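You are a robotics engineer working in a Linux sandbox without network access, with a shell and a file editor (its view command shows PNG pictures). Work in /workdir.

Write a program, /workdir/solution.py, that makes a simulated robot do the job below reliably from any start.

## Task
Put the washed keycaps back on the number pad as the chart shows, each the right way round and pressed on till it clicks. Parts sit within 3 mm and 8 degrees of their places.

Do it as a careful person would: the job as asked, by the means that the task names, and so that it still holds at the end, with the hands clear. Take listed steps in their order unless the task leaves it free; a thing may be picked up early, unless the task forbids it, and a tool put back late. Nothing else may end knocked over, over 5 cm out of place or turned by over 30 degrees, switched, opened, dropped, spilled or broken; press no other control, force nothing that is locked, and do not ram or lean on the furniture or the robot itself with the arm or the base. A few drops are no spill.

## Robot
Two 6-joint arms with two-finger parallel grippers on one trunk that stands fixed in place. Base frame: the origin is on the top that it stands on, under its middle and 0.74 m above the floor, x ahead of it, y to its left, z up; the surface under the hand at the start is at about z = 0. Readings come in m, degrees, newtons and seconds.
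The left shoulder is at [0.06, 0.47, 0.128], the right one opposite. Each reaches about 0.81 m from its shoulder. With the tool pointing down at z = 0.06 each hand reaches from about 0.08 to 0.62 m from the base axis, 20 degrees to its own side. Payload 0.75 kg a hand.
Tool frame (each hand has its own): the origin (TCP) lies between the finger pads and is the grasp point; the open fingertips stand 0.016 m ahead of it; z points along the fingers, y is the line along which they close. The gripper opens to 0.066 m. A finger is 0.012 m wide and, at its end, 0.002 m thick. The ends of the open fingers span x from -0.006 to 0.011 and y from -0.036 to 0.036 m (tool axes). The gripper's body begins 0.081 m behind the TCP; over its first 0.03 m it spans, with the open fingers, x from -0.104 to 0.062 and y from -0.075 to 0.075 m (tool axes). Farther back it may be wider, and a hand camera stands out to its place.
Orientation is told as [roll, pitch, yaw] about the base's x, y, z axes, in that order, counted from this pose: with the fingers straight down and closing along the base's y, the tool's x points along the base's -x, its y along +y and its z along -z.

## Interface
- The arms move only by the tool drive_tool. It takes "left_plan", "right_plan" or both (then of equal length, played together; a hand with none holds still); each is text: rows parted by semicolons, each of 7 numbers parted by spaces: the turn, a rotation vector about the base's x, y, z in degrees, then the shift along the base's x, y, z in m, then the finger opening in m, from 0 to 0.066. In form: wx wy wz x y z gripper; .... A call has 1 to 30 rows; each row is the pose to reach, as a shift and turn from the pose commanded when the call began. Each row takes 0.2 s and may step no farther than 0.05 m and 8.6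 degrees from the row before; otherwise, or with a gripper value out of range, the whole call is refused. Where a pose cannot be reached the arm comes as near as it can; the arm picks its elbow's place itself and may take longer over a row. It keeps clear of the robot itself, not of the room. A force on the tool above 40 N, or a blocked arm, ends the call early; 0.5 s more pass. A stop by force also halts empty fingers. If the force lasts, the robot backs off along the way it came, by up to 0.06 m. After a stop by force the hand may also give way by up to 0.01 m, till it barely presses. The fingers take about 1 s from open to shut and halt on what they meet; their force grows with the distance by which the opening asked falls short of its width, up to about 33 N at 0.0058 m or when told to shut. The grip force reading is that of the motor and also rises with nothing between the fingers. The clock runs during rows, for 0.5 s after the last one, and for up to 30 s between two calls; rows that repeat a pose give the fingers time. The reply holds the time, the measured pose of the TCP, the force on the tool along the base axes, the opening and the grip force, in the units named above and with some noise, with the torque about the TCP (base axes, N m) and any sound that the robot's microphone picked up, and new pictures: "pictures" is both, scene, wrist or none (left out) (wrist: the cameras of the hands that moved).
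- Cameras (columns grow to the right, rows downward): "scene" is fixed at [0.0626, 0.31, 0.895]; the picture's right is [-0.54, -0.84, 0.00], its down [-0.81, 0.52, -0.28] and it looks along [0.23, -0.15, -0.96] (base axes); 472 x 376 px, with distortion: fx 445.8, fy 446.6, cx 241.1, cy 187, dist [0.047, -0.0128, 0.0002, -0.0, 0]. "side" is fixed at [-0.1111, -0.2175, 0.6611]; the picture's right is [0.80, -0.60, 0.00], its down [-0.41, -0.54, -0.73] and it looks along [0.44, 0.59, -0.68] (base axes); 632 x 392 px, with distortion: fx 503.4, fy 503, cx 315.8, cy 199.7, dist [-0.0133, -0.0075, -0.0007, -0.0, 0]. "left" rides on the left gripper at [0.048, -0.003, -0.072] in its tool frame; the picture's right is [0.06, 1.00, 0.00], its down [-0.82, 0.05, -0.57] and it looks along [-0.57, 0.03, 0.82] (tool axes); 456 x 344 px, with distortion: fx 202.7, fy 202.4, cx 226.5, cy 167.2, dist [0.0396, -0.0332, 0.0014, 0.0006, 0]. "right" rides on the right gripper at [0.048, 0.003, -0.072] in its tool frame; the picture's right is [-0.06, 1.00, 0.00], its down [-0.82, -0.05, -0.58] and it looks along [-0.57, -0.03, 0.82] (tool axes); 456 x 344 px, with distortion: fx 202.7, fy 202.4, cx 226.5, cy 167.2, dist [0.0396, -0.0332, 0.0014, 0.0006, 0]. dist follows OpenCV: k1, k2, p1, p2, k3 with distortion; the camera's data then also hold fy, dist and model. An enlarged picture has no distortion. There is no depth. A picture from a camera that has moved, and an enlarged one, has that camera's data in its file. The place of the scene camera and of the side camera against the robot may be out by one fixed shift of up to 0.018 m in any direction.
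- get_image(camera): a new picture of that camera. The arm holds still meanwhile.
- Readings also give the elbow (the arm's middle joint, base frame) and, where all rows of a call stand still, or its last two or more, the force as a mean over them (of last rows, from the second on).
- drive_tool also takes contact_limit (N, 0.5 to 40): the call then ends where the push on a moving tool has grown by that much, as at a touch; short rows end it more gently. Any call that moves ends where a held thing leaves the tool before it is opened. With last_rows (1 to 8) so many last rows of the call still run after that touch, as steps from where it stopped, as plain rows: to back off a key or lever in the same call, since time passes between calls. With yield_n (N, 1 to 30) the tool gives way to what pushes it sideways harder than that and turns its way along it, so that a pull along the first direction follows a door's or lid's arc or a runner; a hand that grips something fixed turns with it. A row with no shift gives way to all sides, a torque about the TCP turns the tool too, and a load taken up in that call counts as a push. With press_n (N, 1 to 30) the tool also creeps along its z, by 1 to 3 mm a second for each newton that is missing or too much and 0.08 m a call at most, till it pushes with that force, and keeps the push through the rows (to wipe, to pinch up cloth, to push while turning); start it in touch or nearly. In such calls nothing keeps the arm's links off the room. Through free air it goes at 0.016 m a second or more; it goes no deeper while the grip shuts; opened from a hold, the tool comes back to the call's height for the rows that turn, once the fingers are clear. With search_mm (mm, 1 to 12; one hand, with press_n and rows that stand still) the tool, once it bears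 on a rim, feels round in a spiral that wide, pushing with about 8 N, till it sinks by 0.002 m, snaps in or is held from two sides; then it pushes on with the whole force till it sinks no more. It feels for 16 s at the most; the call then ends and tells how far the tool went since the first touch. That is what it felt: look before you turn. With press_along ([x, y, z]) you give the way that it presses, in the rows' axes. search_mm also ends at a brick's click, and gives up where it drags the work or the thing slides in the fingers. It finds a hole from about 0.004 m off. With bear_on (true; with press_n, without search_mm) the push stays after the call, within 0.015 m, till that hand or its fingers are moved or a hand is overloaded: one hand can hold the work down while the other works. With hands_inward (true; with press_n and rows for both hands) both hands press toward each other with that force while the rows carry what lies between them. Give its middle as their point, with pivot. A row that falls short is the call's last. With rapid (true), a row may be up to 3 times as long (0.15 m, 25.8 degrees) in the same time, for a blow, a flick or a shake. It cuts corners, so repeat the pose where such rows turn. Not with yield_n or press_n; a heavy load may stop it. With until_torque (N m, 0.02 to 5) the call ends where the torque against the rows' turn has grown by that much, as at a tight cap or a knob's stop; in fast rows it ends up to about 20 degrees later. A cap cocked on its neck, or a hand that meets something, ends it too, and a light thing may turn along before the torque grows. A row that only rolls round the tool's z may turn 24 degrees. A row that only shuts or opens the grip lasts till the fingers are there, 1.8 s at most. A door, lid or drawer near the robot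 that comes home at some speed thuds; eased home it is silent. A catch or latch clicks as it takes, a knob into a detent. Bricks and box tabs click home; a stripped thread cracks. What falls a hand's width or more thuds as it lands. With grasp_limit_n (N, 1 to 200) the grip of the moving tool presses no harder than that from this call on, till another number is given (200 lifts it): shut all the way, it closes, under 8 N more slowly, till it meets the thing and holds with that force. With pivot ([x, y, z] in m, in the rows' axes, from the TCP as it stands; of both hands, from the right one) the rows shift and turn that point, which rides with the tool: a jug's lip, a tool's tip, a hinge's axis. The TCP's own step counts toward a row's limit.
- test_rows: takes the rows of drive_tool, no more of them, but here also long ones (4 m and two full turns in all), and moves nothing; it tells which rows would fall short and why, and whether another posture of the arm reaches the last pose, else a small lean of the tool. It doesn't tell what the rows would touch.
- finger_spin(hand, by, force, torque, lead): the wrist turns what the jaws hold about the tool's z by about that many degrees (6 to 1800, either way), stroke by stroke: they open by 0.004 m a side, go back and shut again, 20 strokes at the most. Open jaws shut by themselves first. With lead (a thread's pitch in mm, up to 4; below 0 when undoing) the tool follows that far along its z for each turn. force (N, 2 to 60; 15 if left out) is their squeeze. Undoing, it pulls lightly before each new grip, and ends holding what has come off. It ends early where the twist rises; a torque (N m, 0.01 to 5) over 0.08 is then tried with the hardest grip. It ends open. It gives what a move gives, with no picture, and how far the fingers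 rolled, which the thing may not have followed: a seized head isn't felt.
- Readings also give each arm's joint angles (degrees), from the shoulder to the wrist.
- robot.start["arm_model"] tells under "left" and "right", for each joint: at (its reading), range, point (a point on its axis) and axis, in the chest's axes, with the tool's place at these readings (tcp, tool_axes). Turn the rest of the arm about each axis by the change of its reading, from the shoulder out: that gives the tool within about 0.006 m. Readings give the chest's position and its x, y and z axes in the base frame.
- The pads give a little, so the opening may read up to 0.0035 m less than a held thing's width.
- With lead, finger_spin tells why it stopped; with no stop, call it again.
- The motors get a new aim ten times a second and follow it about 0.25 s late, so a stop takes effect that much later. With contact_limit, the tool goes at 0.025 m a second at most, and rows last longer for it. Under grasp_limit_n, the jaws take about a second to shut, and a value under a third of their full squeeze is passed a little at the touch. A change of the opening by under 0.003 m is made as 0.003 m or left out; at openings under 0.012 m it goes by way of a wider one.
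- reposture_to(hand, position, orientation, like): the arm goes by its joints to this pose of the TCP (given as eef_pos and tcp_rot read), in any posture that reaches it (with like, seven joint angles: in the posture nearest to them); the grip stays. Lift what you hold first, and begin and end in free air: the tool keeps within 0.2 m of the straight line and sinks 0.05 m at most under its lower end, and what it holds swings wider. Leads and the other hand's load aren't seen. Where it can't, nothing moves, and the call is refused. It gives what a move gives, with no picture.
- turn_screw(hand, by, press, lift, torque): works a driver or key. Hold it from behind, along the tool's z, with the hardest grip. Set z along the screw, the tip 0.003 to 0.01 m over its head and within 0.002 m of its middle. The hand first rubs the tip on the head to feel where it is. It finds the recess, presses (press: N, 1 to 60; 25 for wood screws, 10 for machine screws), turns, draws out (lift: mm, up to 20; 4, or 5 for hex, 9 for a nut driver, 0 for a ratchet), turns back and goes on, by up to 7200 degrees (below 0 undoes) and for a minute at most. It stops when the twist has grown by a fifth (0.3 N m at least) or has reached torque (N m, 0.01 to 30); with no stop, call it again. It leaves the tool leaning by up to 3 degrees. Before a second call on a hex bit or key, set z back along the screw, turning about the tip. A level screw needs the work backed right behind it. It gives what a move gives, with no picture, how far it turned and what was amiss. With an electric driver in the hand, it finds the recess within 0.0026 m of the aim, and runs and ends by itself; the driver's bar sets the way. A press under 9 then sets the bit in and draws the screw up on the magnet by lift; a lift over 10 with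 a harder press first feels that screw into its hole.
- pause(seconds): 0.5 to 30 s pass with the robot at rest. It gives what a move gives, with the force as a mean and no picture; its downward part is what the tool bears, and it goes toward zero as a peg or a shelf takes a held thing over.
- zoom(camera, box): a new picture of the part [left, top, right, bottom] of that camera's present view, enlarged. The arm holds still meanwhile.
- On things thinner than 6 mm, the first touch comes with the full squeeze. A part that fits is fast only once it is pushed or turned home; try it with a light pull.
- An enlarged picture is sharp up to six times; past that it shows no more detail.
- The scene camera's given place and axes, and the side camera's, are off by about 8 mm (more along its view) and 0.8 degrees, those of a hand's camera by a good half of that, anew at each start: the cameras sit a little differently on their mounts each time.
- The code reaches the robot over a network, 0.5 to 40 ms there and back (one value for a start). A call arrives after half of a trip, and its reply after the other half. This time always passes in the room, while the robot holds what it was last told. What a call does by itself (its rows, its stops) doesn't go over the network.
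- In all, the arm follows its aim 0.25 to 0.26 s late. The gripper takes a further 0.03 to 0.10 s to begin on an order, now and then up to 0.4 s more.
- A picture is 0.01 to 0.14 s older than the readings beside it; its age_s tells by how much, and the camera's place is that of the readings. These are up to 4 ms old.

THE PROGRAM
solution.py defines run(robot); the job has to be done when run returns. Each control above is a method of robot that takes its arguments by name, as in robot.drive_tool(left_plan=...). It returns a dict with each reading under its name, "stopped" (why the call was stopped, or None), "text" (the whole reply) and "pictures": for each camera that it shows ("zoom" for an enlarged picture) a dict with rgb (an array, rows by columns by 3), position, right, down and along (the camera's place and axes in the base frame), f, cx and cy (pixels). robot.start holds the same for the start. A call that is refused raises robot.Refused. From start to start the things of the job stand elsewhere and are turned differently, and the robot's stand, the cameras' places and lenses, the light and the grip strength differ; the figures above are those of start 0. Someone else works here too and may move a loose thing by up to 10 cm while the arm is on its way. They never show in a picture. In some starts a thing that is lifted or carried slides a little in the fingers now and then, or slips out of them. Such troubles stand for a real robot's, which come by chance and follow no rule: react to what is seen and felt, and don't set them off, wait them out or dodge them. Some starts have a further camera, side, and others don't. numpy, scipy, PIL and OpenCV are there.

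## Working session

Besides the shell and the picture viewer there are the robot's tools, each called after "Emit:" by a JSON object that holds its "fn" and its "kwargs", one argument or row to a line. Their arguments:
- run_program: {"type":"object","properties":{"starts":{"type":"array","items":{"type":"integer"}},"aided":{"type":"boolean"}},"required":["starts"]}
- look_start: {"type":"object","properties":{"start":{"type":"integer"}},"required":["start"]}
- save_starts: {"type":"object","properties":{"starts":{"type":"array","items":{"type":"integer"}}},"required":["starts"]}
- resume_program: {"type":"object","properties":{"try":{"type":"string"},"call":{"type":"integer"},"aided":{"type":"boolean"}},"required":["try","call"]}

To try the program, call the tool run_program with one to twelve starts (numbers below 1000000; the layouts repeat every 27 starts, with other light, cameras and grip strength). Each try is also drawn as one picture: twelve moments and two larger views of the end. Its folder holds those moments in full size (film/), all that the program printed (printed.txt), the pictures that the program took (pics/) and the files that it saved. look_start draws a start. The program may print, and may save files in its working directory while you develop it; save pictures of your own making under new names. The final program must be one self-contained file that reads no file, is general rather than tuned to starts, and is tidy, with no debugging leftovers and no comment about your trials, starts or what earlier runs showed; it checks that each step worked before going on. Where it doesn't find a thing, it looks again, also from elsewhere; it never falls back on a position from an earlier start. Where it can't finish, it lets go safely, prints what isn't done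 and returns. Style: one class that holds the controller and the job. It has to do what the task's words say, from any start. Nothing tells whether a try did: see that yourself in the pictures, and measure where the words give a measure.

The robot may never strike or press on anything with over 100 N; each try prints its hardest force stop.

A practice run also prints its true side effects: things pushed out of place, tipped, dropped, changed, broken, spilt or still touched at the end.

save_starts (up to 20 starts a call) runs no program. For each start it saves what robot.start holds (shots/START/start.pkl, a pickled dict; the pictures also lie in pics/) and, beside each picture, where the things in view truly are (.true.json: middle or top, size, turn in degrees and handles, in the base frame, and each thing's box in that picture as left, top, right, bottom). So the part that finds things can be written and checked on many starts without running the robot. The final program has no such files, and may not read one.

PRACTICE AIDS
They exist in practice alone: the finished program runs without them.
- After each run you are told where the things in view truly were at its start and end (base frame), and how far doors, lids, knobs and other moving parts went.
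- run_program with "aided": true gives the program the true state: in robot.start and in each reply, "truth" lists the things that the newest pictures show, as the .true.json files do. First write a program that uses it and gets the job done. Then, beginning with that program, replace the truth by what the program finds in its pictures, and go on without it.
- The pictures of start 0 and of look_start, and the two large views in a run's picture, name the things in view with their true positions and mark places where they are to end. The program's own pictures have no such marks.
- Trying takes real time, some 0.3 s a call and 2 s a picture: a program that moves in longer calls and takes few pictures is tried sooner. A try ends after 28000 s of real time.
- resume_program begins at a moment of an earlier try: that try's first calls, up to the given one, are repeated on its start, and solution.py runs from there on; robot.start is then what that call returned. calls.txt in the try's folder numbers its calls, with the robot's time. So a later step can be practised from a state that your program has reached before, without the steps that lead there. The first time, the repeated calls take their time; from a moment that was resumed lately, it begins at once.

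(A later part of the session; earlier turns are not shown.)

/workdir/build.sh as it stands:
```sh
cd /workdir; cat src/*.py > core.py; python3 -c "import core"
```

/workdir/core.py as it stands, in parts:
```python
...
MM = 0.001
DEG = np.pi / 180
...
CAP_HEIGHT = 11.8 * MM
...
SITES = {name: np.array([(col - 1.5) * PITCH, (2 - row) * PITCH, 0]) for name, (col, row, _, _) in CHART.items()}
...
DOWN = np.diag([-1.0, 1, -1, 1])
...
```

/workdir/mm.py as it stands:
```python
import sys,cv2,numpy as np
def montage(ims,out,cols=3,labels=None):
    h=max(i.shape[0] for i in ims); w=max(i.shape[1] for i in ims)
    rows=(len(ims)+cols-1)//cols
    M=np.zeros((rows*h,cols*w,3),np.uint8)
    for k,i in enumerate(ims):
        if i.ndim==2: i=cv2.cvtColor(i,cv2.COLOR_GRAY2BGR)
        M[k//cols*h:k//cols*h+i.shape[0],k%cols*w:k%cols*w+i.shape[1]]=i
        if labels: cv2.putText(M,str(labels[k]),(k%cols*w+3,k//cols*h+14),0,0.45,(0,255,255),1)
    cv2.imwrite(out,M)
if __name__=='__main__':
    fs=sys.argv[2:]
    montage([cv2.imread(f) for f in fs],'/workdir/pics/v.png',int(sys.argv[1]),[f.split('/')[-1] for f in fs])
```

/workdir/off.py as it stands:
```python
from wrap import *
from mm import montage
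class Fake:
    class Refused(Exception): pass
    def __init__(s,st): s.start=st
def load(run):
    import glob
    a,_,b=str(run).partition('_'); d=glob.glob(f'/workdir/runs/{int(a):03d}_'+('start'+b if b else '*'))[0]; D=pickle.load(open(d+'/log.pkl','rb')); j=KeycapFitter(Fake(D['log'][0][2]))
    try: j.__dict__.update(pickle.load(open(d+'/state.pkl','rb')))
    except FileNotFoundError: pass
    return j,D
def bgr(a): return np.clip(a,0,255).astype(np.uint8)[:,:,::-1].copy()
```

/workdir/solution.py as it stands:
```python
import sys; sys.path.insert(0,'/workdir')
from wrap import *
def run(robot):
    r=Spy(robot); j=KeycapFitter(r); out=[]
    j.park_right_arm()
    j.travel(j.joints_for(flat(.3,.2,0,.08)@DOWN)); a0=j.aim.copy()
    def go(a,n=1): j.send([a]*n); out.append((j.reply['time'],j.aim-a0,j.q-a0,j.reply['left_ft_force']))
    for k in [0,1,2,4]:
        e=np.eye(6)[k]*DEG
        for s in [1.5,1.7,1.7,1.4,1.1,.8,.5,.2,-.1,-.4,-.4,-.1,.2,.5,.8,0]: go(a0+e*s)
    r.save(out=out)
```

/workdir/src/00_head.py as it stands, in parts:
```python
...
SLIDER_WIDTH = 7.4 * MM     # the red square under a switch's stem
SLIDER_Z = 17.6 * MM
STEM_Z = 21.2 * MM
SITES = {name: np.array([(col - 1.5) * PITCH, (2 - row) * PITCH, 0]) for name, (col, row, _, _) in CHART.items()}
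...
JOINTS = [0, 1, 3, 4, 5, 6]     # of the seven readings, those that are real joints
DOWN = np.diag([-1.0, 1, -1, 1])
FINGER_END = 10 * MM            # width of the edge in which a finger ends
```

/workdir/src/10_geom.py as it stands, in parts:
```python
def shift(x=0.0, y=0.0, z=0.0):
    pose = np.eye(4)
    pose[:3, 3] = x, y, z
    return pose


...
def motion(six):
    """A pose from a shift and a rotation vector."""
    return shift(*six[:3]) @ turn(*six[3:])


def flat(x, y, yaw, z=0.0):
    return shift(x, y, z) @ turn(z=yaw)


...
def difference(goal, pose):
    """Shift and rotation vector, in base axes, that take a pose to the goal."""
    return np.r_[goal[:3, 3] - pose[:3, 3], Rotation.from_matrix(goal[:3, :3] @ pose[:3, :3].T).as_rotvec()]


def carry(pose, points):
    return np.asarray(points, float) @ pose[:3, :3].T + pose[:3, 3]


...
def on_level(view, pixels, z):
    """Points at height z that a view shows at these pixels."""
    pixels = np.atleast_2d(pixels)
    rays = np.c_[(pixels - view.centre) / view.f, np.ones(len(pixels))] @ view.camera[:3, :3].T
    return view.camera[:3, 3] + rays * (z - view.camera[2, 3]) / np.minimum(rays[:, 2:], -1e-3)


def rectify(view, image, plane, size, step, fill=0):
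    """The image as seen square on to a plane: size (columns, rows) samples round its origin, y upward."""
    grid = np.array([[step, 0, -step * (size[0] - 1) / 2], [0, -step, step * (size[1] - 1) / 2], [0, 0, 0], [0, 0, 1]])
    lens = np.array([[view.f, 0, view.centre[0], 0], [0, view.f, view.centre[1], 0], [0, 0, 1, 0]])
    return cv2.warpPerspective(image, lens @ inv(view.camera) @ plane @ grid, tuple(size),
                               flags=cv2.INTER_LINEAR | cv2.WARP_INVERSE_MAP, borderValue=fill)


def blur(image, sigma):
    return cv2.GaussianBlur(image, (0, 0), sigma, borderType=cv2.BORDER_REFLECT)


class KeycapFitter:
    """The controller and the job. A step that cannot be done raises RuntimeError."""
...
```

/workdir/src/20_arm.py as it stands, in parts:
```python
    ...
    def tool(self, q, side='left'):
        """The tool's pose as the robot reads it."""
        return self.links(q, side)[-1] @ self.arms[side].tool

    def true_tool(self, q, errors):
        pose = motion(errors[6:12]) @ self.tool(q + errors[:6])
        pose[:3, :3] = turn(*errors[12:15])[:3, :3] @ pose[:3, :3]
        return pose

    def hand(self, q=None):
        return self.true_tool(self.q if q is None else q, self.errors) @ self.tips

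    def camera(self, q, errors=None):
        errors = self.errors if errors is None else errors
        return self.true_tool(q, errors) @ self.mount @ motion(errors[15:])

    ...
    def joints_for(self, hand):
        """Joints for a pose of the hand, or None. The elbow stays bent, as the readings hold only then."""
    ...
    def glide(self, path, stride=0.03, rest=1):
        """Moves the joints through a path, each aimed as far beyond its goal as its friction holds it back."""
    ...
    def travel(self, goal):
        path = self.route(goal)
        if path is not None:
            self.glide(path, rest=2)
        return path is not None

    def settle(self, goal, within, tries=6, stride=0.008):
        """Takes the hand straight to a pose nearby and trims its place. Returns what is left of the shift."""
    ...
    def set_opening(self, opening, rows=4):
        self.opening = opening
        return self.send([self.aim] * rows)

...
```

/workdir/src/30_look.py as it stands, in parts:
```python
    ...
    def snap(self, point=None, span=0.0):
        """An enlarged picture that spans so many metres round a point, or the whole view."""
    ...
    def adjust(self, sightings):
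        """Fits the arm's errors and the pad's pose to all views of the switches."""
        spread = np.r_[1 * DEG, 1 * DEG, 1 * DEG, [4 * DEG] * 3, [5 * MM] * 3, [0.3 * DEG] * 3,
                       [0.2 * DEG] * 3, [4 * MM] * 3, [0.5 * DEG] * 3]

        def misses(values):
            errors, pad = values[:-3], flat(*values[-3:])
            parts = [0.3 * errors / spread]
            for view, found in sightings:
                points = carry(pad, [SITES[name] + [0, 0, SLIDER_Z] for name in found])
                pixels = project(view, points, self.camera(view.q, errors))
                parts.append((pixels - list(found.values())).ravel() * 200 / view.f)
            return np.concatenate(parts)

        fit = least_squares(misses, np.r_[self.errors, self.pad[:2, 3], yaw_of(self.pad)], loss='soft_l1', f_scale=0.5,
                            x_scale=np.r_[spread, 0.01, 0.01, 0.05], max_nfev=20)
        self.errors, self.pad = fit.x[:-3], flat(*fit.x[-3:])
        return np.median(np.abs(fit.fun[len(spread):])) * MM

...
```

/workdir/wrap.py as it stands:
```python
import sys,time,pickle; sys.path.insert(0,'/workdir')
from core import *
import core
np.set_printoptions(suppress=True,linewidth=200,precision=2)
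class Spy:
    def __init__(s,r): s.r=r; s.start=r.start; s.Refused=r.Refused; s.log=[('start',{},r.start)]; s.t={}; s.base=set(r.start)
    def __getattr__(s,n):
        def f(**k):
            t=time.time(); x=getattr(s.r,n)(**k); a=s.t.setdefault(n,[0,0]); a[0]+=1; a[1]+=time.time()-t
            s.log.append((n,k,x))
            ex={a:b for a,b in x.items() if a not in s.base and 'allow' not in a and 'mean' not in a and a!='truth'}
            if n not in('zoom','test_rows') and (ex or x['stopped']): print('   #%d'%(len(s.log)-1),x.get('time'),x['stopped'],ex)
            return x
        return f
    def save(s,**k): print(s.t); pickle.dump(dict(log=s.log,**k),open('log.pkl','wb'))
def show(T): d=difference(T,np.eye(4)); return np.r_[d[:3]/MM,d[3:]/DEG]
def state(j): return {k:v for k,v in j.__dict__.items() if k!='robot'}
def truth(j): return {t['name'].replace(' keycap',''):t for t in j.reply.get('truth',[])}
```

View /workdir/start0/pics/000_scene.png

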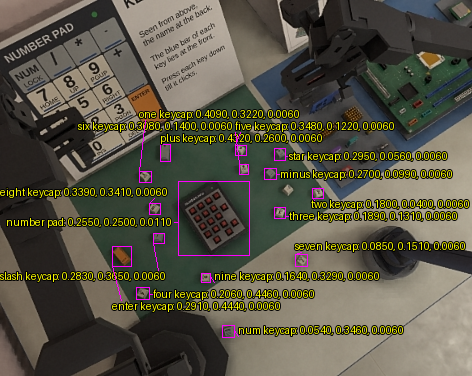

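```bash
cd /workdir && ls runs runs/007_start1 && tail -30 runs/007_start1/calls.txt && python3 -c "
from off import *
j,D=load('7')
print(D.keys())
V=D['V']
print([n for n,v in V])
montage([cv2.resize(bgr(v.rgb),None,fx=.5,fy=.5,interpolation=cv2.INTER_AREA) for n,v in V[:48]],'pics/v.png',8,[n for n,v in V[:48]])
print(D['log'][-1][2]['text'] if 'text' in D['log'][-1][2] else '')
for n,k,x in D['log'][1:6]: print(n,x['text'][:1500])
"; nproc; free -g
```

```text
runs:
003_start1
004_start1
005_start1
006_start1
007_start1
008_start1
008_start2
008_start3

runs/007_start1:
calls.txt
film
film.png
log.pkl
pics
printed.txt
solution.py
state.pkl
240 236.8 s drive_tool
241 238.3 s drive_tool
242 239.6 s drive_tool
243 239.7 s test_rows
244 242.6 s drive_tool
245 245.1 s drive_tool
246 246.3 s drive_tool
247 247.4 s drive_tool
248 248.7 s drive_tool
249 250.1 s drive_tool
250 251.4 s drive_tool
251 252.7 s drive_tool
252 252.8 s test_rows
253 256.5 s drive_tool
254 258.6 s drive_tool
255 259.8 s drive_tool
256 260.9 s drive_tool
257 262.0 s drive_tool
258 263.3 s drive_tool
259 264.9 s drive_tool
260 266.2 s drive_tool
261 266.2 s test_rows
262 270.4 s drive_tool
263 272.7 s drive_tool
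264 273.8 s drive_tool
265 275.0 s drive_tool
266 276.1 s drive_tool
267 277.4 s drive_tool
268 278.8 s drive_tool
269 280.1 s drive_tool
dict_keys(['log', 'V'])
['minus', 'two', 'seven', 'star', 'dot', 'three', 'six', 'five', 'zero', 'plus', 'enter', 'slash', 'one', 'four', 'eight', 'nine', 'minus', 'two', 'seven', 'star', 'dot', 'three', 'six', 'five', 'zero', 'plus', 'enter', 'slash', 'one', 'four', 'eight', 'nine', 'minus', 'two', 'seven', 'star', 'dot', 'three', 'six', 'five', 'zero', 'plus', 'enter', 'slash', 'one', 'four', 'eight', 'nine']
time: 280.1
left_eef_pos: [0.2352, 0.2218, 0.0868]
left_tcp_rot: [-3.3, -1.0, 1.0]
left_ft_force: [-0.5, 0.0, 0.2]
left_ft_torque: [-0.08, -0.01, 0.02]
left_gripper_width: 0.066
left_grip_force: 0.0
left_joint angles: [54.1, -5.5, 0.0, 124.7, 1.3, 57.6, 54.4]
left_elbow: [0.0779, 0.4451, 0.4319]
right_eef_pos: [0.3952, -0.4689, 0.2033]
right_tcp_rot: [0.2, 0.8, -0.1]
right_ft_force: [0.1, 0.0, -0.2]
right_ft_torque: [-0.05, 0.0, 0.0]
right_gripper_width: 0.066
right_grip_force: 0.1
right_joint angles: [0.1, -3.9, 0.0, 99.3, 0.2, 85.4, 0.1]
right_elbow: [0.099, -0.4702, 0.4309]
left joints allow a turn about the tool's z of: [230.0, -120.0]
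chest position: [0.0001, 0.0, 0.1279]
chest axes: [[1.0, 0.0, 0.0], [0.0, 1.0, 0.0], [0.0, 0.0, 1.0]]
test_rows every row is in reach
drive_tool time: 2.8
left_eef_pos: [0.2817, 0.2427, 0.2148]
left_tcp_rot: [3.3, 3.5, 0.3]
left_ft_force: [-0.3, 1.6, -0.2]
left_mean force: [-1.44, 1.4, -0.26]
left_ft_torque: [0.1, 0.02, 0.0]
left_gripper_width: 0.066
left_grip_force: 0.1
left_joint angles: [45.6, -4.7, 0.0, 98.1, 0.3, 91.4, 45.7]
left_elbow: [0.084, 0.4451, 0.4319]
right_eef_pos: [0.3954, -0.469, 0.2033]
right_tcp_rot: [0.1, 0.8, -0.1]
right_ft_force: [0.7, -0.6, -1.0]
right_mean force: [0.45, -0.03, 0.64]
right_ft_torque: [-0.01, 0.01, -0.01]
right_gripper_width: 0.066
right_grip_force: 0.1
right_joint angles: [0.1, -3.8, 0.0, 99.2, 0.1, 85.5, 0.1]
right_elbow: [0.0999, -0.4699, 0.4309]
left joints allow a turn about the tool's z of: [220.0, -130.0]
chest position: [0.0001, 0.0, 0.1279]
chest axes: [[1.0, 0.0, 0.0], [0.0, 1.0, 0.0], [0.0, 0.0, 1.0]]
zoom 0.88 times; it has an f, cx and cy of its own
test_rows every row is in reach
drive_tool time: 6.5
left_eef_pos: [0.2856, 0.2549, 0.22]
left_tcp_rot: [3.8, -5.5, 90.2]
left_ft_force: [-0.1, -1.2, -0.2]
left_mean force: [0.29, -1.07, -0.68]
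left_ft_torque: [0.04, 0.05, -0.02]
left_gripper_width: 0.066
left_grip_force: 0.1
left_joint angles: [44.4, -4.7, 0.0, 97.3, -1.2, 93.9, 134.8]
left_elbow: [0.0851, 0.4461, 0.432]
right_eef_pos: [0.3953, -0.469, 0.2032]
right_tcp_rot: [0.1, 0.8, -0.1]
right_ft_force: [0.4, -0.6, 0.5]
right_mean force: [0.45, 0.21, 0.54]
right_ft_torque: [-0.05, 0.07, 0.03]
right_gripper_width: 0.066
right_grip_force: 0.0
right_joint angles: [0.1, -3.8, 0.0, 99.2, 0.1, 85.4, 0.1]
right_elbow: [0.0999, -0.4699, 0.4309]
left joints allow a turn about the tool's z of: [310.0, -40.0]
chest position: [0.0001, 0.0, 0.1279]
chest axes: [[1.0, 0.0, 0.0], [0.0, 1.0, 0.0], [0.0, 0.0, 1.0]]
2
               total        used        free      shared  buff/cache   available
Mem:               3           0           3           0           0           3
Swap:              0           0           0
```

View /workdir/pics/v.png

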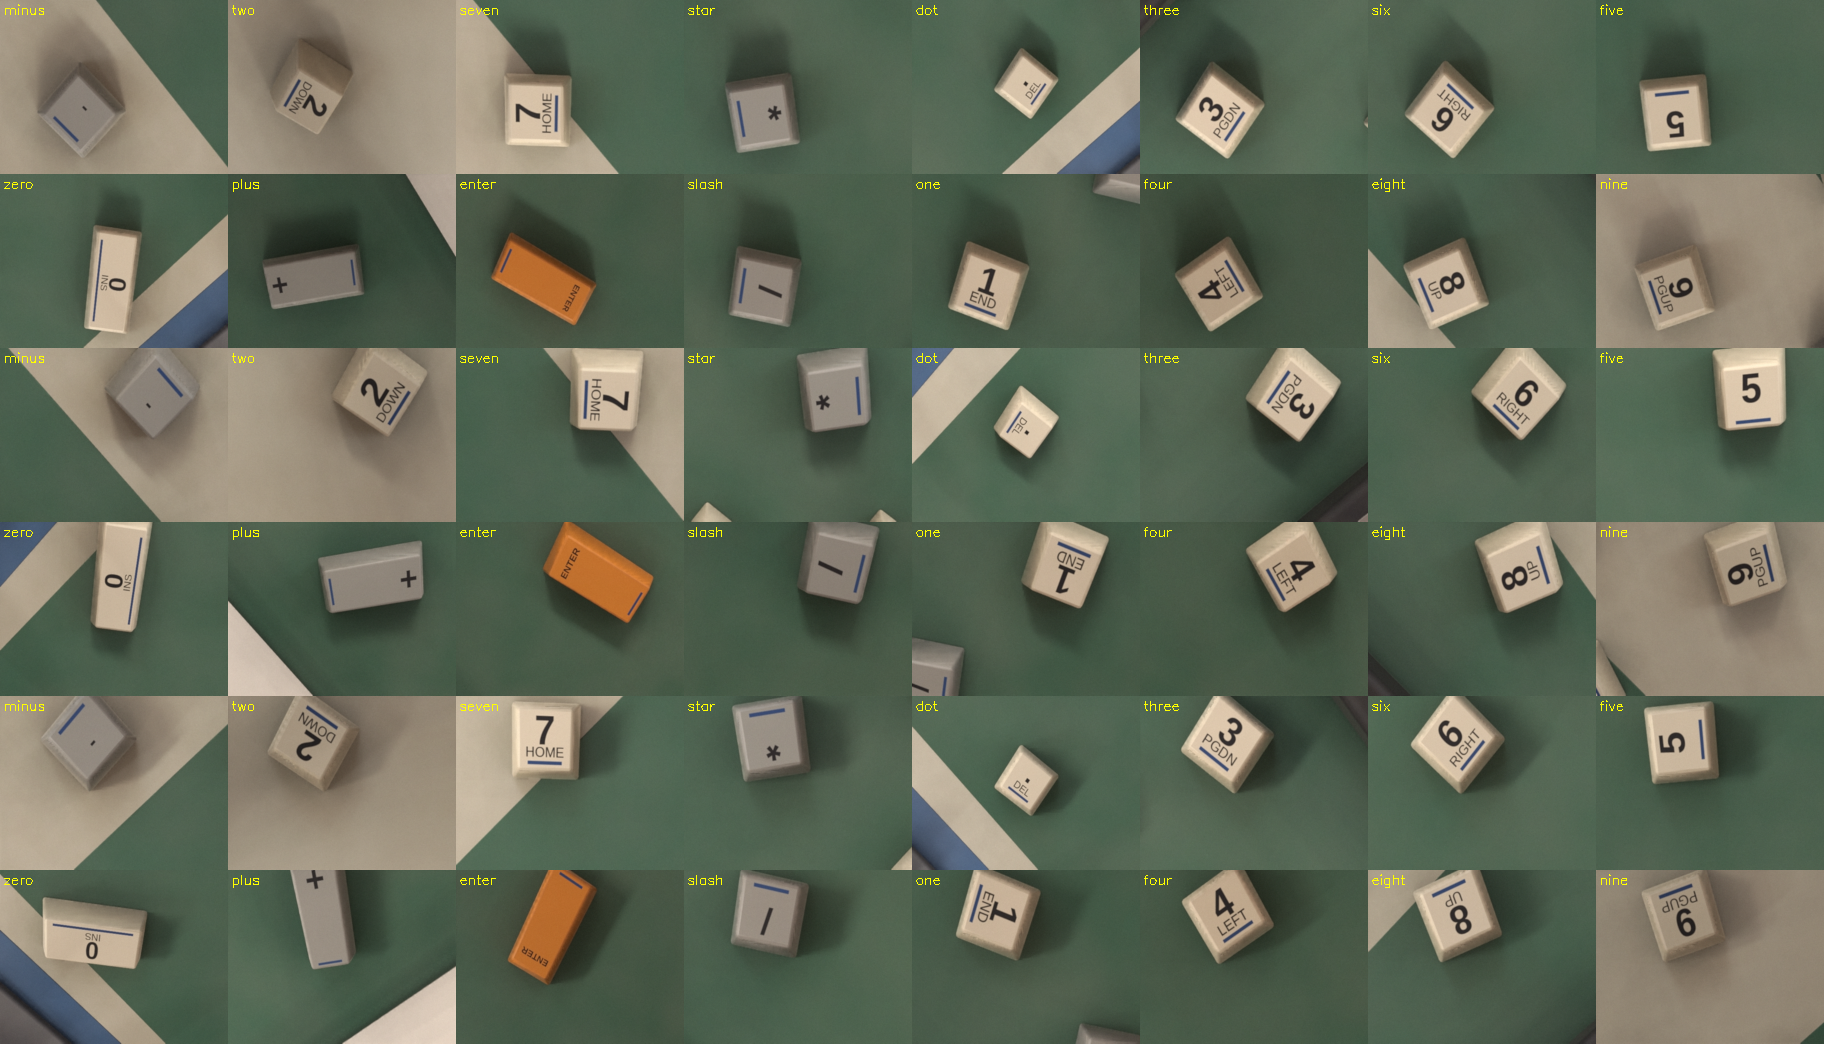

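```bash
cd /workdir && cat runs/007_start1/solution.py; cat runs/007_start1/printed.txt | head -60
```

```text
import sys; sys.path.insert(0,'/workdir')
from wrap import *
def run(robot):
    r=Spy(robot); j=KeycapFitter(r); TR=truth(j); V=[]
    try:
        j.park_right_arm(); j.calibrate(); e=j.errors
        print('band',j.band/DEG,'sag',j.sag/DEG,'res',j.residue/MM,len(j.sightings),'off',e[:6]/DEG,show(motion(e[6:12])),e[12:15]/DEG,show(motion(e[15:])),'pad',show(j.pad),len(r.log)-1)
        pickle.dump(state(j),open('state.pkl','wb'))
        j.chart_x=.5; j.wall_y=.64
        P={n:np.r_[t['centre'][:2],CAP_HEIGHT] for n,t in TR.items() if n!='number pad'}
        P['zero']=np.array([.406,.042,CAP_HEIGHT]); P['dot']=np.array([.25,.045,CAP_HEIGHT])
        for rnd,(tilt,dy) in enumerate([(10,0),(-5,180),(10,90)]):
          for n,p in sorted(P.items(),key=lambda a:np.arctan2(a[1][1]-.25,a[1][0]-.3)):
            for sw in (0,30,-30,60,-60,90,-90,120,-120):
                q=j.viewpoint(p,.165,(-135+dy+sw)*DEG,tilt*DEG)
                if q is None: q=j.viewpoint(p,.175,(-135+dy+sw)*DEG,-15*DEG)
                if q is not None and j.travel(q):
                    V.append((n,j.snap(p,.06 if n in('zero','dot','plus','enter') else .03))); break
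        rng=np.random.default_rng(0)
        g=j.glide
        for k in range(8):
            H=flat(rng.uniform(.2,.4),rng.uniform(.1,.3),rng.uniform(-2,1),.1)@DOWN
            j.glide=g; j.travel(j.joints_for(H)); print('travel',difference(H,j.hand())[:3]/MM)
            G=shift(z=-.035)@H
            def gl(*a,**k): g(*a,**k); d=difference(G,j.hand()); print('    ',d[:3]/MM,d[3:]/DEG,'sag',j.sag/DEG)
            j.glide=gl; j.settle(G,np.array([.25,.25,.5])*MM)
        del j.glide
    finally: r.save(V=V)
band [0.08 0.53 0.44 0.22 0.17 0.11] sag [ 0.11 -0.33 -0.51 -0.15  0.28 -0.04] res 0.07423038830709841 13 off [ 0.01  0.13  0.17 -0.48  3.21 -3.65] [-0.    0.   -4.95 -0.03 -0.28  0.  ] [ 0.17  0.   -0.1 ] [-1.   -0.79 -2.4  -0.17 -0.05  0.04] pad [287.05 251.34   0.     0.     0.   -89.78] 53
travel [1.03 0.81 3.87]
     [ 0.91 -0.36  1.92] [ 0.07 -0.49  0.08] sag [ 0.23 -0.68 -0.14 -0.97 -0.49  0.98]
     [-2.33  0.01 -0.22] [ 0.03  0.27 -0.25] sag [ 0.17 -0.84  0.14 -0.97 -0.49  0.98]
     [-0.21 -2.91  2.19] [-0.31  0.15 -0.24] sag [ 0.38 -0.77 -0.42 -0.97 -0.49  0.98]
     [-0.97  1.31 -1.45] [ 0.18  0.56 -0.26] sag [ 0.37 -0.81 -0.06 -0.97 -0.49  0.98]
     [ 1.03 -0.51  1.16] [-0.16  0.44 -0.25] sag [ 0.37 -0.81 -0.41 -0.97 -0.49  0.98]
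     [-0.53  1.54 -2.6 ] [ 0.32  0.74 -0.37] sag [ 0.33 -0.66 -0.09 -0.97 -0.49  0.98]
     [-0.1   0.61 -1.88] [ 0.14  0.35 -0.16] sag [ 0.19 -0.39 -0.11 -0.76 -0.41  0.61]
travel [-0.14 -0.73 -2.03]
     [-0.95 -1.2   0.95] [-0.29  0.18 -0.02] sag [-0.62 -0.22 -0.04  0.86 -0.76 -1.16]
     [-0.41  1.   -0.54] [0.21 0.37 0.58] sag [-0.57 -0.14 -0.04  0.86 -0.76 -1.16]
     [-0.35  1.11 -0.08] [0.14 0.18 0.18] sag [-0.71 -0.19 -0.04  0.94 -0.57 -1.15]
     [ 0.41 -0.32  0.28] [0.   0.03 0.18] sag [-0.71 -0.25 -0.03  0.94 -0.57 -1.15]
     [-0.29  0.01 -0.2 ] [0.07 0.1  0.18] sag [-0.71 -0.24  0.    0.94 -0.57 -1.15]
     [ 1.05 -0.32  1.06] [ 0.   -0.11  0.08] sag [-0.71 -0.24 -0.19  0.94 -0.57 -1.15]
     [-1.23 -0.25 -1.46] [ 0.36  0.1  -0.23] sag [-0.42 -0.06 -0.05  0.94 -0.57 -1.15]
travel [ 0.18 -0.75  2.86]
     [0.09 0.12 0.61] [ 0.22 -0.13  0.01] sag [ 0.15 -0.14 -0.67  0.02  0.23  0.27]
     [-0.12 -0.41  0.6 ] [ 0.12 -0.1   0.01] sag [ 0.15 -0.25 -0.66  0.02  0.23  0.27]
     [ 0.86 -0.38  0.47] [-0.01 -0.15 -0.  ] sag [ 0.07 -0.29 -0.66  0.02  0.23  0.27]
     [0.45 0.26 0.1 ] [ 0.12 -0.09  0.  ] sag [ 0.02 -0.26 -0.72  0.02  0.23  0.27]
     [ 0.22  0.38 -0.17] [ 0.13  0.03 -0.39] sag [-0.09 -0.26 -0.75  0.02  0.23  0.27]
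     [-0.73  1.33 -0.21] [ 0.28  0.19 -0.39] sag [-0.17 -0.26 -0.75  0.02  0.23  0.27]
     [ 0.52 -0.16 -0.73] [ 0.25  0.1  -0.59] sag [-0.18 -0.11 -0.79  0.02  0.23  0.27]
travel [-1.72 -1.07 -0.96]
     [ 1.16 -0.65  0.48] [ 0.01 -0.25 -0.18] sag [ 0.4  -0.58 -0.05 -0.6  -0.88  0.36]
     [-1.64  1.19 -0.06] [0.14 0.02 0.32] sag [ 0.4  -0.83  0.31 -0.6  -0.88  0.36]
     [ 1.17 -0.49  2.63] [-0.13 -0.42  0.33] sag [ 0.4  -1.07  0.1  -0.6  -0.88  0.36]
     [-0.39  0.66 -0.91] [0.32 0.15 0.61] sag [ 0.39 -0.93  0.1  -0.6  -0.88  0.36]
     [-0.83  0.43 -1.3 ] [0.25 0.29 0.51] sag [ 0.43 -0.74  0.1  -0.66 -0.7   0.94]
     [ 1.59 -0.96  0.59] [-0.02 -0.14  0.52] sag [ 0.43 -0.64 -0.16 -0.66 -0.7   0.94]
     [-0.71  1.15 -0.85] [0.07 0.15 0.41] sag [ 0.43 -0.72  0.12 -0.66 -0.7   0.94]
travel [1.91 0.71 1.54]
     [-0.12 -0.61  0.8 ] [-0.08  0.26 -0.23] sag [-0.19 -0.08 -1.35  0.37  0.8  -0.49]
     [-1.89  1.35 -3.12] [0.17 0.51 0.07] sag [-0.14 -0.19 -0.56  0.37  0.8  -0.49]
     [ 2.37 -2.76  4.15] [-0.81 -0.48  0.35] sag [-0.09 -0.33 -1.15  0.37  0.8  -0.49]
     [-0.8   2.33 -2.87] [0.15 0.19 0.26] sag [-0.22 -0.46 -0.37  0.41  0.37 -0.38]
     [ 1.79 -0.59  2.55] [-0.3  -0.45  0.15] sag [-0.25 -0.46 -0.88  0.41  0.37 -0.38]
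     [-0.37  0.31 -0.67] [-0.07 -0.17 -0.04] sag [-0.27 -0.56 -0.57  0.41  0.37 -0.38]
     [ 0.77 -1.08  2.65] [-0.33 -0.35  0.05] sag [-0.27 -0.56 -1.04  0.41  0.37 -0.38]
travel [-1.29  0.56 -6.86]
     [0.82 0.42 1.57] [ 0.34 -0.24  0.07] sag [-0.02  0.3  -0.8  -0.05  0.27 -0.36]
     [ 0.34 -0.69  0.65] [ 0.24 -0.21  0.06] sag [-0.04  0.09 -0.73 -0.05  0.27 -0.36]
     [-1.    0.95 -2.44] [0.46 0.14 0.27] sag [-0.11  0.27 -0.37 -0.05  0.27 -0.36]
     [ 1.58 -1.56  1.62] [-0.15 -0.53  0.74] sag [-0.08  0.26 -0.72 -0.05  0.27 -0.36]
     [-1.95 -0.32 -0.94] [-0.06  0.21  0.14] sag [ 0.12  0.21 -0.47  0.18  0.15 -0.13]
     [ 1.75 -1.1   2.25] [-0.37 -0.12  0.63] sag [ 0.02  0.21 -0.93  0.18  0.15 -0.13]
     [-0.59  2.03 -2.33] [ 0.16 -0.07  0.15] sag [-0.05  0.15 -0.35 -0.   -0.29  0.03]
travel [-0.97  0.1   3.58]
     [ 0.29 -1.68 -1.67] [ 0.16 -0.4  -0.07] sag [ 0.71 -0.17 -0.35 -0.93 -0.55  0.99]
     [0.58 1.19 0.98] [-0.11 -0.23  0.53] sag [ 0.34 -0.31 -0.38 -0.93 -0.55  0.99]
     [ 0.43 -0.04  0.75] [-0.24 -0.28  0.23] sag [ 0.27 -0.5  -0.29 -0.93 -0.55  0.99]
     [-1.68  1.13 -2.02] [ 0.26 -0.02  0.11] sag [ 0.43 -0.37 -0.02 -0.93 -0.55  0.99]
     [ 0.99 -2.    2.06] [-0.14 -0.31  0.03] sag [ 0.49 -0.24 -0.65 -0.93 -0.55  0.99]
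     [-2.26  2.5  -2.23] [0.53 0.23 0.  ] sag [ 0.52 -0.34 -0.04 -0.93 -0.55  0.99]
     [ 1.59 -1.52  2.69] [-0.09 -0.1  -0.07] sag [ 0.4  -0.34 -0.62 -0.93 -0.55  0.99]
travel [-0.78  1.25 -2.57]
     [-1.44  0.42  0.86] [0.15 0.6  0.02] sag [-0.42  0.23 -0.86  0.54  0.49 -0.54]
     [ 0.31 -0.18 -0.77] [ 0.15  0.41 -0.08] sag [-0.33  0.19 -0.65  0.54  0.49 -0.54]
```

```bash
cd /workdir && cat >> wrap.py <<'EOF'
def resume(robot,path):
    r=Spy(robot); j=KeycapFitter.__new__(KeycapFitter); j.__dict__.update(pickle.load(open(path,'rb'))); j.robot=r
    r.base|=set(j.reply)
    return r,j
EOF
cat > solution.py <<'EOF'
import sys; sys.path.insert(0,'/workdir')
from wrap import *
def run(robot):
    r,j=resume(robot,'/workdir/runs/007_start1/state.pkl'); V=[]
    j.chart_x=.5; j.wall_y=.64
    OFF=np.array([-11.5,1.3,0])*MM
    def tr(cam='scene'):
        x=r.get_image(camera=cam); return {t['name'].replace(' keycap',''):t for t in x.get('truth',[])}
    def rep(tag,name):
        t=truth(j).get(name); x=j.reply
        print(tag,'#%d'%(len(r.log)-1),'hand',show(j.hand()@DOWN),'aim',show(j.hand(j.aim)@DOWN)[:3],'F',x['left_ft_force'],'w',x['left_gripper_width'],x['left_grip_force'],'| cap',t and (np.round((np.array(t['centre'])+OFF)/MM,1),t['yaw'],t['tilt']))
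    try:
        T=tr(); print(T['number pad'],T['five']); print(show(j.pad))
        for name in ['five']:
            t=T[name]; c=np.array(t['centre'])+OFF
            best=None
            for k in range(4):
                G=flat(c[0],c[1],t['yaw']*DEG+k*np.pi/2,CAP_HEIGHT-4.5*MM)@DOWN
                P=j.pad@shift(*SITES[name])@flat(0,0,k*np.pi/2,0.06)@DOWN
                q=j.joints_for(shift(z=.05)@G); p=j.joints_for(P)
                if q is not None and p is not None:
                    s=abs(q[5])+abs(p[5])
                    if best is None or s<best[0]: best=(s,G,P,q,p,k)
            s,G,P,q,p,k=best; print('k',k,show(G@DOWN),show(P@DOWN))
            j.opening=.03; j.travel(q); rep('over',name)
            V.append(j.snap(carry(j.hand(),[0,0,0.02]),.07))
            j.settle(G,1*MM,tries=1); rep('down',name)
            V.append(j.snap(carry(j.hand(),[0,0,0]),.04))
            j.set_opening(0,5); rep('shut',name)
            V.append(j.snap(carry(j.hand(),[0,0,0]),.03))
            j.glide([q]); rep('up',name)
            V.append(j.snap(carry(j.hand(),[0,0,0]),.03))
            j.travel(p); rep('over pad',name)
            V.append(j.snap(carry(j.hand(),[0,0,0]),.03))
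            V.append(j.snap(carry(j.hand(),[0,0,0.015]),.08))
            print(tr()[name])
            pickle.dump(state(j),open('state.pkl','wb')); print('state at',len(r.log)-1)
    finally: r.save(V=V)
EOF
```

```text
(no output)
```

Emit:
{"fn": "resume_program", "kwargs": {
  "try": "007_start1",
  "call": 53,
  "aided": true
}}

```text
start 1: the program ran to its end; ended at 73 s after 16 calls; force stops 0; side effects: none; picture: runs/009_start1/film.png
truly, at the start (base frame, m): number pad middle [0.305, 0.25, 0.011], turned -90.0 degrees; num keycap middle [0.106, 0.35, 0.006], turned 83.0 degrees; slash keycap middle [0.316, 0.352, 0.006], turned -143.0 degrees; star keycap middle [0.267, 0.133, 0.006], turned -124.0 degrees; minus keycap middle [0.169, 0.231, 0.006], turned -86.0 degrees; seven keycap middle [0.184, 0.171, 0.006], turned 46.0 degrees; eight keycap middle [0.199, 0.27, 0.006], turned -110.0 degrees; nine keycap middle [0.144, 0.278, 0.006], turned -114.0 degrees; plus keycap middle [0.449, 0.233, 0.006], turned 57.0 degrees; four keycap middle [0.243, 0.422, 0.006], turned 80.0 degrees; five keycap middle [0.369, 0.083, 0.006], turned 143.0 degrees; six keycap middle [0.321, 0.141, 0.006], turned 97.0 degrees; one keycap middle [0.268, 0.355, 0.006], turned -62.0 degrees; two keycap middle [0.096, 0.138, 0.006], turned -164.0 degrees; three keycap middle [0.284, 0.177, 0.006], turned 12.0 degrees; enter keycap middle [0.409, 0.33, 0.006], turned -161.0 degrees
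truly, at the end (base frame, m): number pad middle [0.305, 0.25, 0.011], turned -90.0 degrees; num keycap middle [0.106, 0.35, 0.006], turned 83.0 degrees; slash keycap middle [0.316, 0.352, 0.006], turned -143.0 degrees; star keycap middle [0.267, 0.133, 0.006], turned -124.0 degrees; minus keycap middle [0.169, 0.231, 0.006], turned -86.0 degrees; seven keycap middle [0.184, 0.171, 0.006], turned 46.0 degrees; eight keycap middle [0.199, 0.27, 0.006], turned -110.0 degrees; nine keycap middle [0.144, 0.278, 0.006], turned -114.0 degrees; plus keycap middle [0.449, 0.233, 0.006], turned 57.0 degrees; four keycap middle [0.243, 0.422, 0.006], turned 80.0 degrees; five keycap middle [0.37, 0.081, 0.006], turned 143.0 degrees; six keycap middle [0.321, 0.141, 0.006], turned 97.0 degrees; one keycap middle [0.268, 0.355, 0.006], turned -62.0 degrees; two keycap middle [0.096, 0.138, 0.006], turned -164.0 degrees; three keycap middle [0.284, 0.177, 0.006], turned 12.0 degrees; enter keycap middle [0.409, 0.33, 0.006], turned -161.0 degrees
   #1 None None {'taken': ''}
{'name': 'number pad', 'centre': [0.305, 0.25, 0.011], 'size': [0.094, 0.124, 0.021], 'yaw': -90.0, 'tilt': 0, 'foot_top_z': [0.0, 0.021]} {'name': 'five keycap', 'centre': [0.369, 0.083, 0.006], 'size': [0.018, 0.018, 0.012], 'yaw': 143.0, 'tilt': 0, 'foot_top_z': [0.0, 0.012]}
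[287.05 251.34   0.     0.     0.   -89.78]
k 1 [ 357.5   84.3    7.3   -0.    -0.  -127. ] [287.02 260.86  60.     0.     0.     0.22]
over #3 hand [ 356.33   86.3    50.59   -1.      1.59 -126.88] aim [356.56  82.43  64.98] F [2.8, -2.8, -1.9] w 0.0299 0.1 | cap (array([357.5,  84.3,   6. ]), 143.0, 0)
down #6 hand [ 358.77   82.14    8.01    0.77   -0.41 -127.11] aim [361.58  78.36  11.18] F [-1.9, 2.8, 0.4] w 0.0299 0.0 | cap (array([357.5,  84.3,   6. ]), 143.0, 0)
shut #8 hand [ 359.39   81.58    9.06    0.78   -0.68 -127.1 ] aim [361.58  78.36  11.18] F [-1.1, 0.5, 1.6] w 0.0 25.9 | cap (array([358.5,  82.3,   6. ]), 143.0, 0)
up #10 hand [ 356.39   86.41   51.54   -0.32    0.69 -126.98] aim [359.84  80.98  69.47] F [-1.2, -0.8, -1.9] w 0.0 26.0 | cap (array([358.5,  82.3,   6. ]), 143.0, 0)
over pad #13 hand [287.68 260.81  65.24   0.17  -1.58  -0.27] aim [290.49 259.85  68.74] F [2.2, -3.5, -0.8] w 0.0 25.6 | cap (array([358.5,  82.3,   6. ]), 143.0, 0)
   #16 None None {'taken': ''}
{'name': 'five keycap', 'centre': [0.37, 0.081, 0.006], 'size': [0.018, 0.018, 0.012], 'yaw': 143.0, 'tilt': 0, 'foot_top_z': [0.0, 0.012]}
state at 16
{'get_image': [2, 1.2844595909118652], 'test_rows': [2, 0.3607969284057617], 'drive_tool': [6, 11.41811490058899], 'zoom': [6, 4.200767278671265]}
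```

```bash
cd /workdir && cat > vv.py <<'EOF'
import sys
from off import *
import glob
a,_,b=sys.argv[1].partition('_'); d=glob.glob(f'/workdir/runs/{int(a):03d}_'+('start'+b if b else '*'))[0]
D=pickle.load(open(d+'/log.pkl','rb'))
V=D['V']; lab=[v[0] if isinstance(v,tuple) else i for i,v in enumerate(V)]; V=[v[1] if isinstance(v,tuple) else v for v in V]
cols=int(sys.argv[2]) if len(sys.argv)>2 else 3
s=float(sys.argv[3]) if len(sys.argv)>3 else 1
sl=eval('slice(%s)'%sys.argv[4]) if len(sys.argv)>4 else slice(None)
montage([cv2.resize(bgr(v.rgb),None,fx=s,fy=s,interpolation=cv2.INTER_AREA) for v in V[sl]],'pics/v.png',cols,lab[sl])
EOF
python3 vv.py 9
```

```text
(no output)
```

View /workdir/pics/v.png

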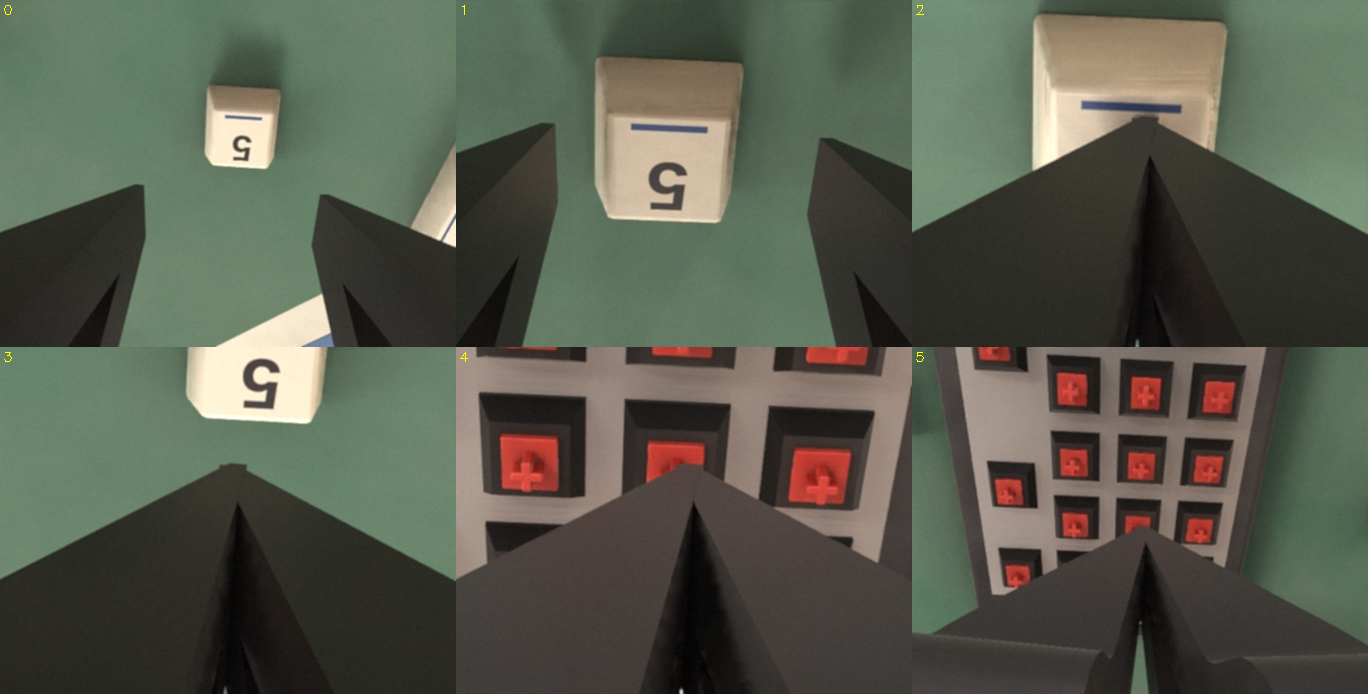

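```bash
cd /workdir && cat > at1.py <<'EOF'
from off import *
j,D=load('7'); V=D['V']
def bars(view,plane,size,step):
    im=rectify(view,view.rgb,plane,size,step)
    c=np.log(im[...,2]+8)-np.log(im[...,0]+8)
    k=int(2.4*MM/step)|1
    th=cv2.morphologyEx(blur(c,.15*MM/step),cv2.MORPH_TOPHAT,cv2.getStructuringElement(cv2.MORPH_ELLIPSE,(k,k)))
    peak=cv2.dilate(th,np.ones((k,k),np.uint8))
    m=(th>0.25)&(th>.5*peak)
    n,lab=cv2.connectedComponents(m.astype(np.uint8)); out=[]
    for i in range(1,n):
        ys,xs=np.nonzero(lab==i); p=np.c_[xs-(size[0]-1)/2,(size[1]-1)/2-ys]*step
        if len(p)<20: continue
        mu=p.mean(0); w,v=np.linalg.eigh(np.cov(p.T)); L=np.sqrt(12*w)
        if L[1]>6*MM and L[0]<1.6*MM: out.append((mu,np.arctan2(v[1,1],v[0,1]),L,th[lab==i].mean()))
    return out
R={}
for n,v in V:
    c=on_level(v,np.array(v.rgb.shape[1::-1])/2,CAP_HEIGHT)[0]; pl=shift(*c)
    b=bars(v,pl,(900,900),.1*MM)
    b=[x for x in b if x[2][1]<30*MM]
    if not b: print(n,'none'); continue
    mu,a,L,s=max(b,key=lambda x:x[3])
    best=None
    for f in (0,np.pi):
        P=pl@flat(*mu,a+f)
        im=rectify(v,v.rgb,P,(60,120),.1*MM)
        # side with cap colour
        ref=im[60-10]; sc=-np.abs(np.median(im[:20].reshape(-1,3),0)-np.median(np.r_[im[52],im[68]],0)).sum()
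        if best is None or sc>best[0]: best=(sc,P)
    R.setdefault(n,[]).append((v,best[1])); print(n,show(best[1])[[0,1,5]],L/MM,round(s,2))
pickle.dump(R,open('at1.pkl','wb'))
EOF
python3 at1.py | sort
```

```text
dot [250.71  39.48  12.19] [0.65 7.83] 0.44
dot [251.27  40.03  12.13] [0.67 7.85] 0.41
dot [251.27  40.07  12.14] [0.67 7.88] 0.42
eight [ 182.69  272.67 -109.82] [0.64 8.04] 0.59
eight [ 183.12  273.37 -109.74] [0.64 8.  ] 0.59
eight [ 183.37  273.17 -109.74] [0.64 7.97] 0.54
enter [ 391.56  344.01 -160.95] [0.83 8.03] 0.98
enter [ 392.52  344.57 -161.07] [0.83 8.09] 1.03
enter [ 392.61  344.78 -161.05] [0.79 8.01] 1.15
five [359.55  87.46 143.21] [0.64 8.01] 0.6
five [360.72  87.87 143.21] [0.65 7.98] 0.58
five [361.15  87.73 143.21] [0.64 8.04] 0.57
four [235.46 421.6   80.19] [0.64 7.99] 0.59
four [236.47 422.55  80.12] [0.65 7.97] 0.58
four [236.75 422.54  80.17] [0.65 7.98] 0.55
minus [151.72 231.38 -85.98] [0.69 8.06] 0.56
minus [152.48 231.97 -86.21] [0.69 8.08] 0.53
minus [152.74 231.7  -85.99] [0.69 8.09] 0.5
nine [ 127.24  279.73 -113.82] [0.63 8.01] 0.58
nine [ 127.83  280.66 -113.84] [0.64 7.97] 0.54
nine [ 127.86  280.87 -113.83] [0.64 7.94] 0.6
one [250.8  352.81 -61.63] [0.64 7.94] 0.6
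one [251.6  353.66 -61.63] [0.64 8.05] 0.55
one [251.81 353.81 -61.61] [0.64 7.98] 0.53
plus [448.04 228.44  57.34] [0.75 7.99] 0.43
plus [448.42 226.66  57.18] [0.73 8.02] 0.45
plus [449.2  227.3   57.21] [0.74 8.03] 0.43
seven [176.   168.    46.25] [0.64 7.97] 0.59
seven [176.73 169.04  46.33] [0.65 8.05] 0.58
seven [176.88 168.59  46.18] [0.66 8.07] 0.54
six [314.04 142.29  96.85] [0.64 7.98] 0.59
six [314.85 142.88  96.73] [0.65 8.03] 0.57
six [314.96 142.94  96.87] [0.65 8.01] 0.56
slash [ 300.03  356.19 -143.07] [0.7 8.1] 0.55
slash [ 301.09  357.1  -143.04] [0.7 8.1] 0.55
slash [ 301.22  357.11 -143.06] [0.7 8.1] 0.52
star [ 250.45  136.2  -123.59] [0.67 8.12] 0.55
star [ 251.12  136.99 -123.62] [0.69 8.04] 0.55
star [ 251.24  137.08 -123.66] [0.69 8.1 ] 0.51
three [273.09 172.92  12.12] [0.64 8.02] 0.59
three [273.82 173.32  12.21] [0.65 8.05] 0.57
three [273.97 173.56  12.05] [0.65 8.01] 0.54
two [  82.61  142.77 -163.37] [0.64 8.01] 0.58
two [  83.16  143.63 -163.37] [0.65 7.98] 0.6
two [  84.9   145.04 -163.34] [0.65 7.94] 0.51
zero [ 394.92   42.59 -138.62] [ 0.65 26.37] 0.43
zero [ 395.8    40.56 -138.78] [ 0.65 26.53] 0.42
zero [ 396.92   40.87 -138.77] [ 0.64 26.41] 0.39
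```

```bash
cd /workdir && cat > at2.py <<'EOF'
from off import *
R=pickle.load(open('at1.pkl','rb'))
for n,L in R.items():
    A=[];b=[]
    for v,P in L:
        o=v.camera[:3,3]; d=P[:3,3]-o; d/=norm(d); M=np.eye(3)-np.outer(d,d); A.append(M); b.append(M@o)
    A=np.vstack(A); b=np.concatenate(b); x=np.linalg.lstsq(A,b,rcond=None)[0]
    print(n,x/MM,norm(A@x-b)/MM/np.sqrt(3), np.sqrt(inv(A.T@A)[2,2]).round(1))
EOF
python3 at2.py
```

```text
minus [152.2  231.91   8.69] 0.2403848177941789 4.2
two [ 82.98 143.76   7.29] 0.13046329662152303 2.1
seven [176.66 168.75   7.73] 0.21168124991333898 4.5
star [250.82 137.11   7.69] 0.039139790937473995 4.6
dot [251.3   39.94   8.96] 0.0477522280524556 4.5
three [273.63 173.42   8.3 ] 0.15422442325016403 4.7
six [314.73 143.     8.04] 0.12159416623826597 4.5
five [360.54  88.06   7.51] 0.44320854891269035 4.7
zero [396.39  41.1    7.38] 0.3414001195638743 2.3
plus [449.14 227.18   8.33] 0.08952132214321872 2.4
enter [392.12 345.07   7.69] 0.19812891166146052 4.5
slash [300.64 357.28   6.54] 0.11779339170896158 4.6
one [251.27 353.67   7.22] 0.08355269065403355 4.4
four [236.38 422.56   6.49] 0.15947508966900886 4.5
eight [182.95 273.34   8.67] 0.14431987835679896 4.8
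nine [127.51 280.74   7.56] 0.1571761615647996 4.6
```

```bash
cd /workdir && python3 - <<'EOF'
import re
s=open('src/00_head.py').read()
s=s.replace('SLIDER_Z = 17.6','SLIDER_Z = 21.7').replace('STEM_Z = 21.2','STEM_Z = 25.3')
s=s.replace("DOWN = np.diag","HOME = np.array([0, -4, 99, 0, 85, 0]) * DEG\nDOWN = np.diag")
open('src/00_head.py','w').write(s)
s=open('src/30_look.py').read()
s=s.replace("parts = [0.3 * errors / spread]\n","parts = [0.3 * errors / spread, 100 * difference(self.true_tool(HOME, errors), self.tool(HOME))[:2]]\n")
s=s.replace("[4 * DEG] * 3, [5 * MM] * 3,","[4 * DEG] * 3, [15 * MM] * 3,").replace("fit.fun[len(spread):]","fit.fun[len(spread) + 2:]")
open('src/30_look.py','w').write(s)
EOF
sh build.sh; cat > recal.py <<'EOF'
from off import *
j,D=load('7')
print(j.adjust(j.sightings)/MM,j.adjust(j.sightings)/MM); e=j.errors
print('off',e[:6]/DEG,show(motion(e[6:12])),e[12:15]/DEG,show(motion(e[15:])),'pad',show(j.pad))
s=state(j); 
pickle.dump(s,open('runs/007_start1/state.pkl','wb'))
EOF
cp runs/007_start1/state.pkl runs/007_start1/state_old.pkl; python3 recal.py; sed -i "s/^j,D=load('7'); V=D\['V'\]/j,D=load('7'); V=D['V']\nfor n,v in V: v.camera=j.camera(v.q)/" at1.py; python3 at1.py | sort | head -12; python3 at2.py
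```

```text
0.07510721069157053 0.07510720316260044
off [ 0.03  0.11  0.17 -0.48  3.21 -3.64] [11.97 -1.2  -1.03 -0.   -0.28 -0.04] [ 0.16 -0.   -0.11] [-1.01 -0.78 -2.4  -0.17 -0.05  0.04] pad [299.11 249.83   0.     0.     0.   -89.85]
dot [263.14  38.35  12.12] [0.68 8.08] 0.41
dot [263.16  38.47  12.02] [0.68 8.09] 0.42
dot [263.32  38.7   12.2 ] [0.67 8.07] 0.44
eight [ 194.87  272.09 -109.83] [0.66 8.18] 0.59
eight [ 195.05  271.79 -109.8 ] [0.65 8.17] 0.54
eight [ 195.06  272.2  -109.82] [0.65 8.2 ] 0.59
enter [ 404.1   343.6  -161.06] [0.86 8.24] 0.98
enter [ 404.29  343.25 -161.09] [0.85 8.23] 1.04
enter [ 404.41  343.5  -161.13] [0.81 8.26] 1.15
five [371.98  86.77 143.13] [0.65 8.22] 0.61
five [372.41  86.36 143.15] [0.65 8.22] 0.59
five [372.86  86.23 143.15] [0.66 8.26] 0.57
minus [164.23 230.55  12.81] 0.23961455208339263 4.2
two [ 94.91 142.47  11.38] 0.13299865674817332 2.1
seven [188.63 167.37  11.74] 0.1975958635868507 4.5
star [262.75 135.65  11.82] 0.0355647498029277 4.6
dot [263.12  38.47  13.02] 0.04696103949447421 4.5
three [285.59 171.92  12.39] 0.14843234640231678 4.7
six [326.66 141.45  12.18] 0.1281751072353977 4.5
five [372.42  86.47  11.59] 0.42331542204696243 4.7
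zero [408.18  39.45  11.52] 0.3586016080060189 2.3
plus [461.17 225.48  12.42] 0.09150654267909798 2.4
enter [404.27 343.44  11.84] 0.19552880558477595 4.5
slash [312.82 355.77  10.55] 0.11999191114607198 4.6
one [263.44 352.2   11.35] 0.08768308087398398 4.4
four [248.63 421.09  10.64] 0.16291496965658045 4.5
eight [195.03 271.93  12.9 ] 0.14564635785253083 4.8
nine [139.6  279.41  11.6 ] 0.1503098653047371 4.6
```

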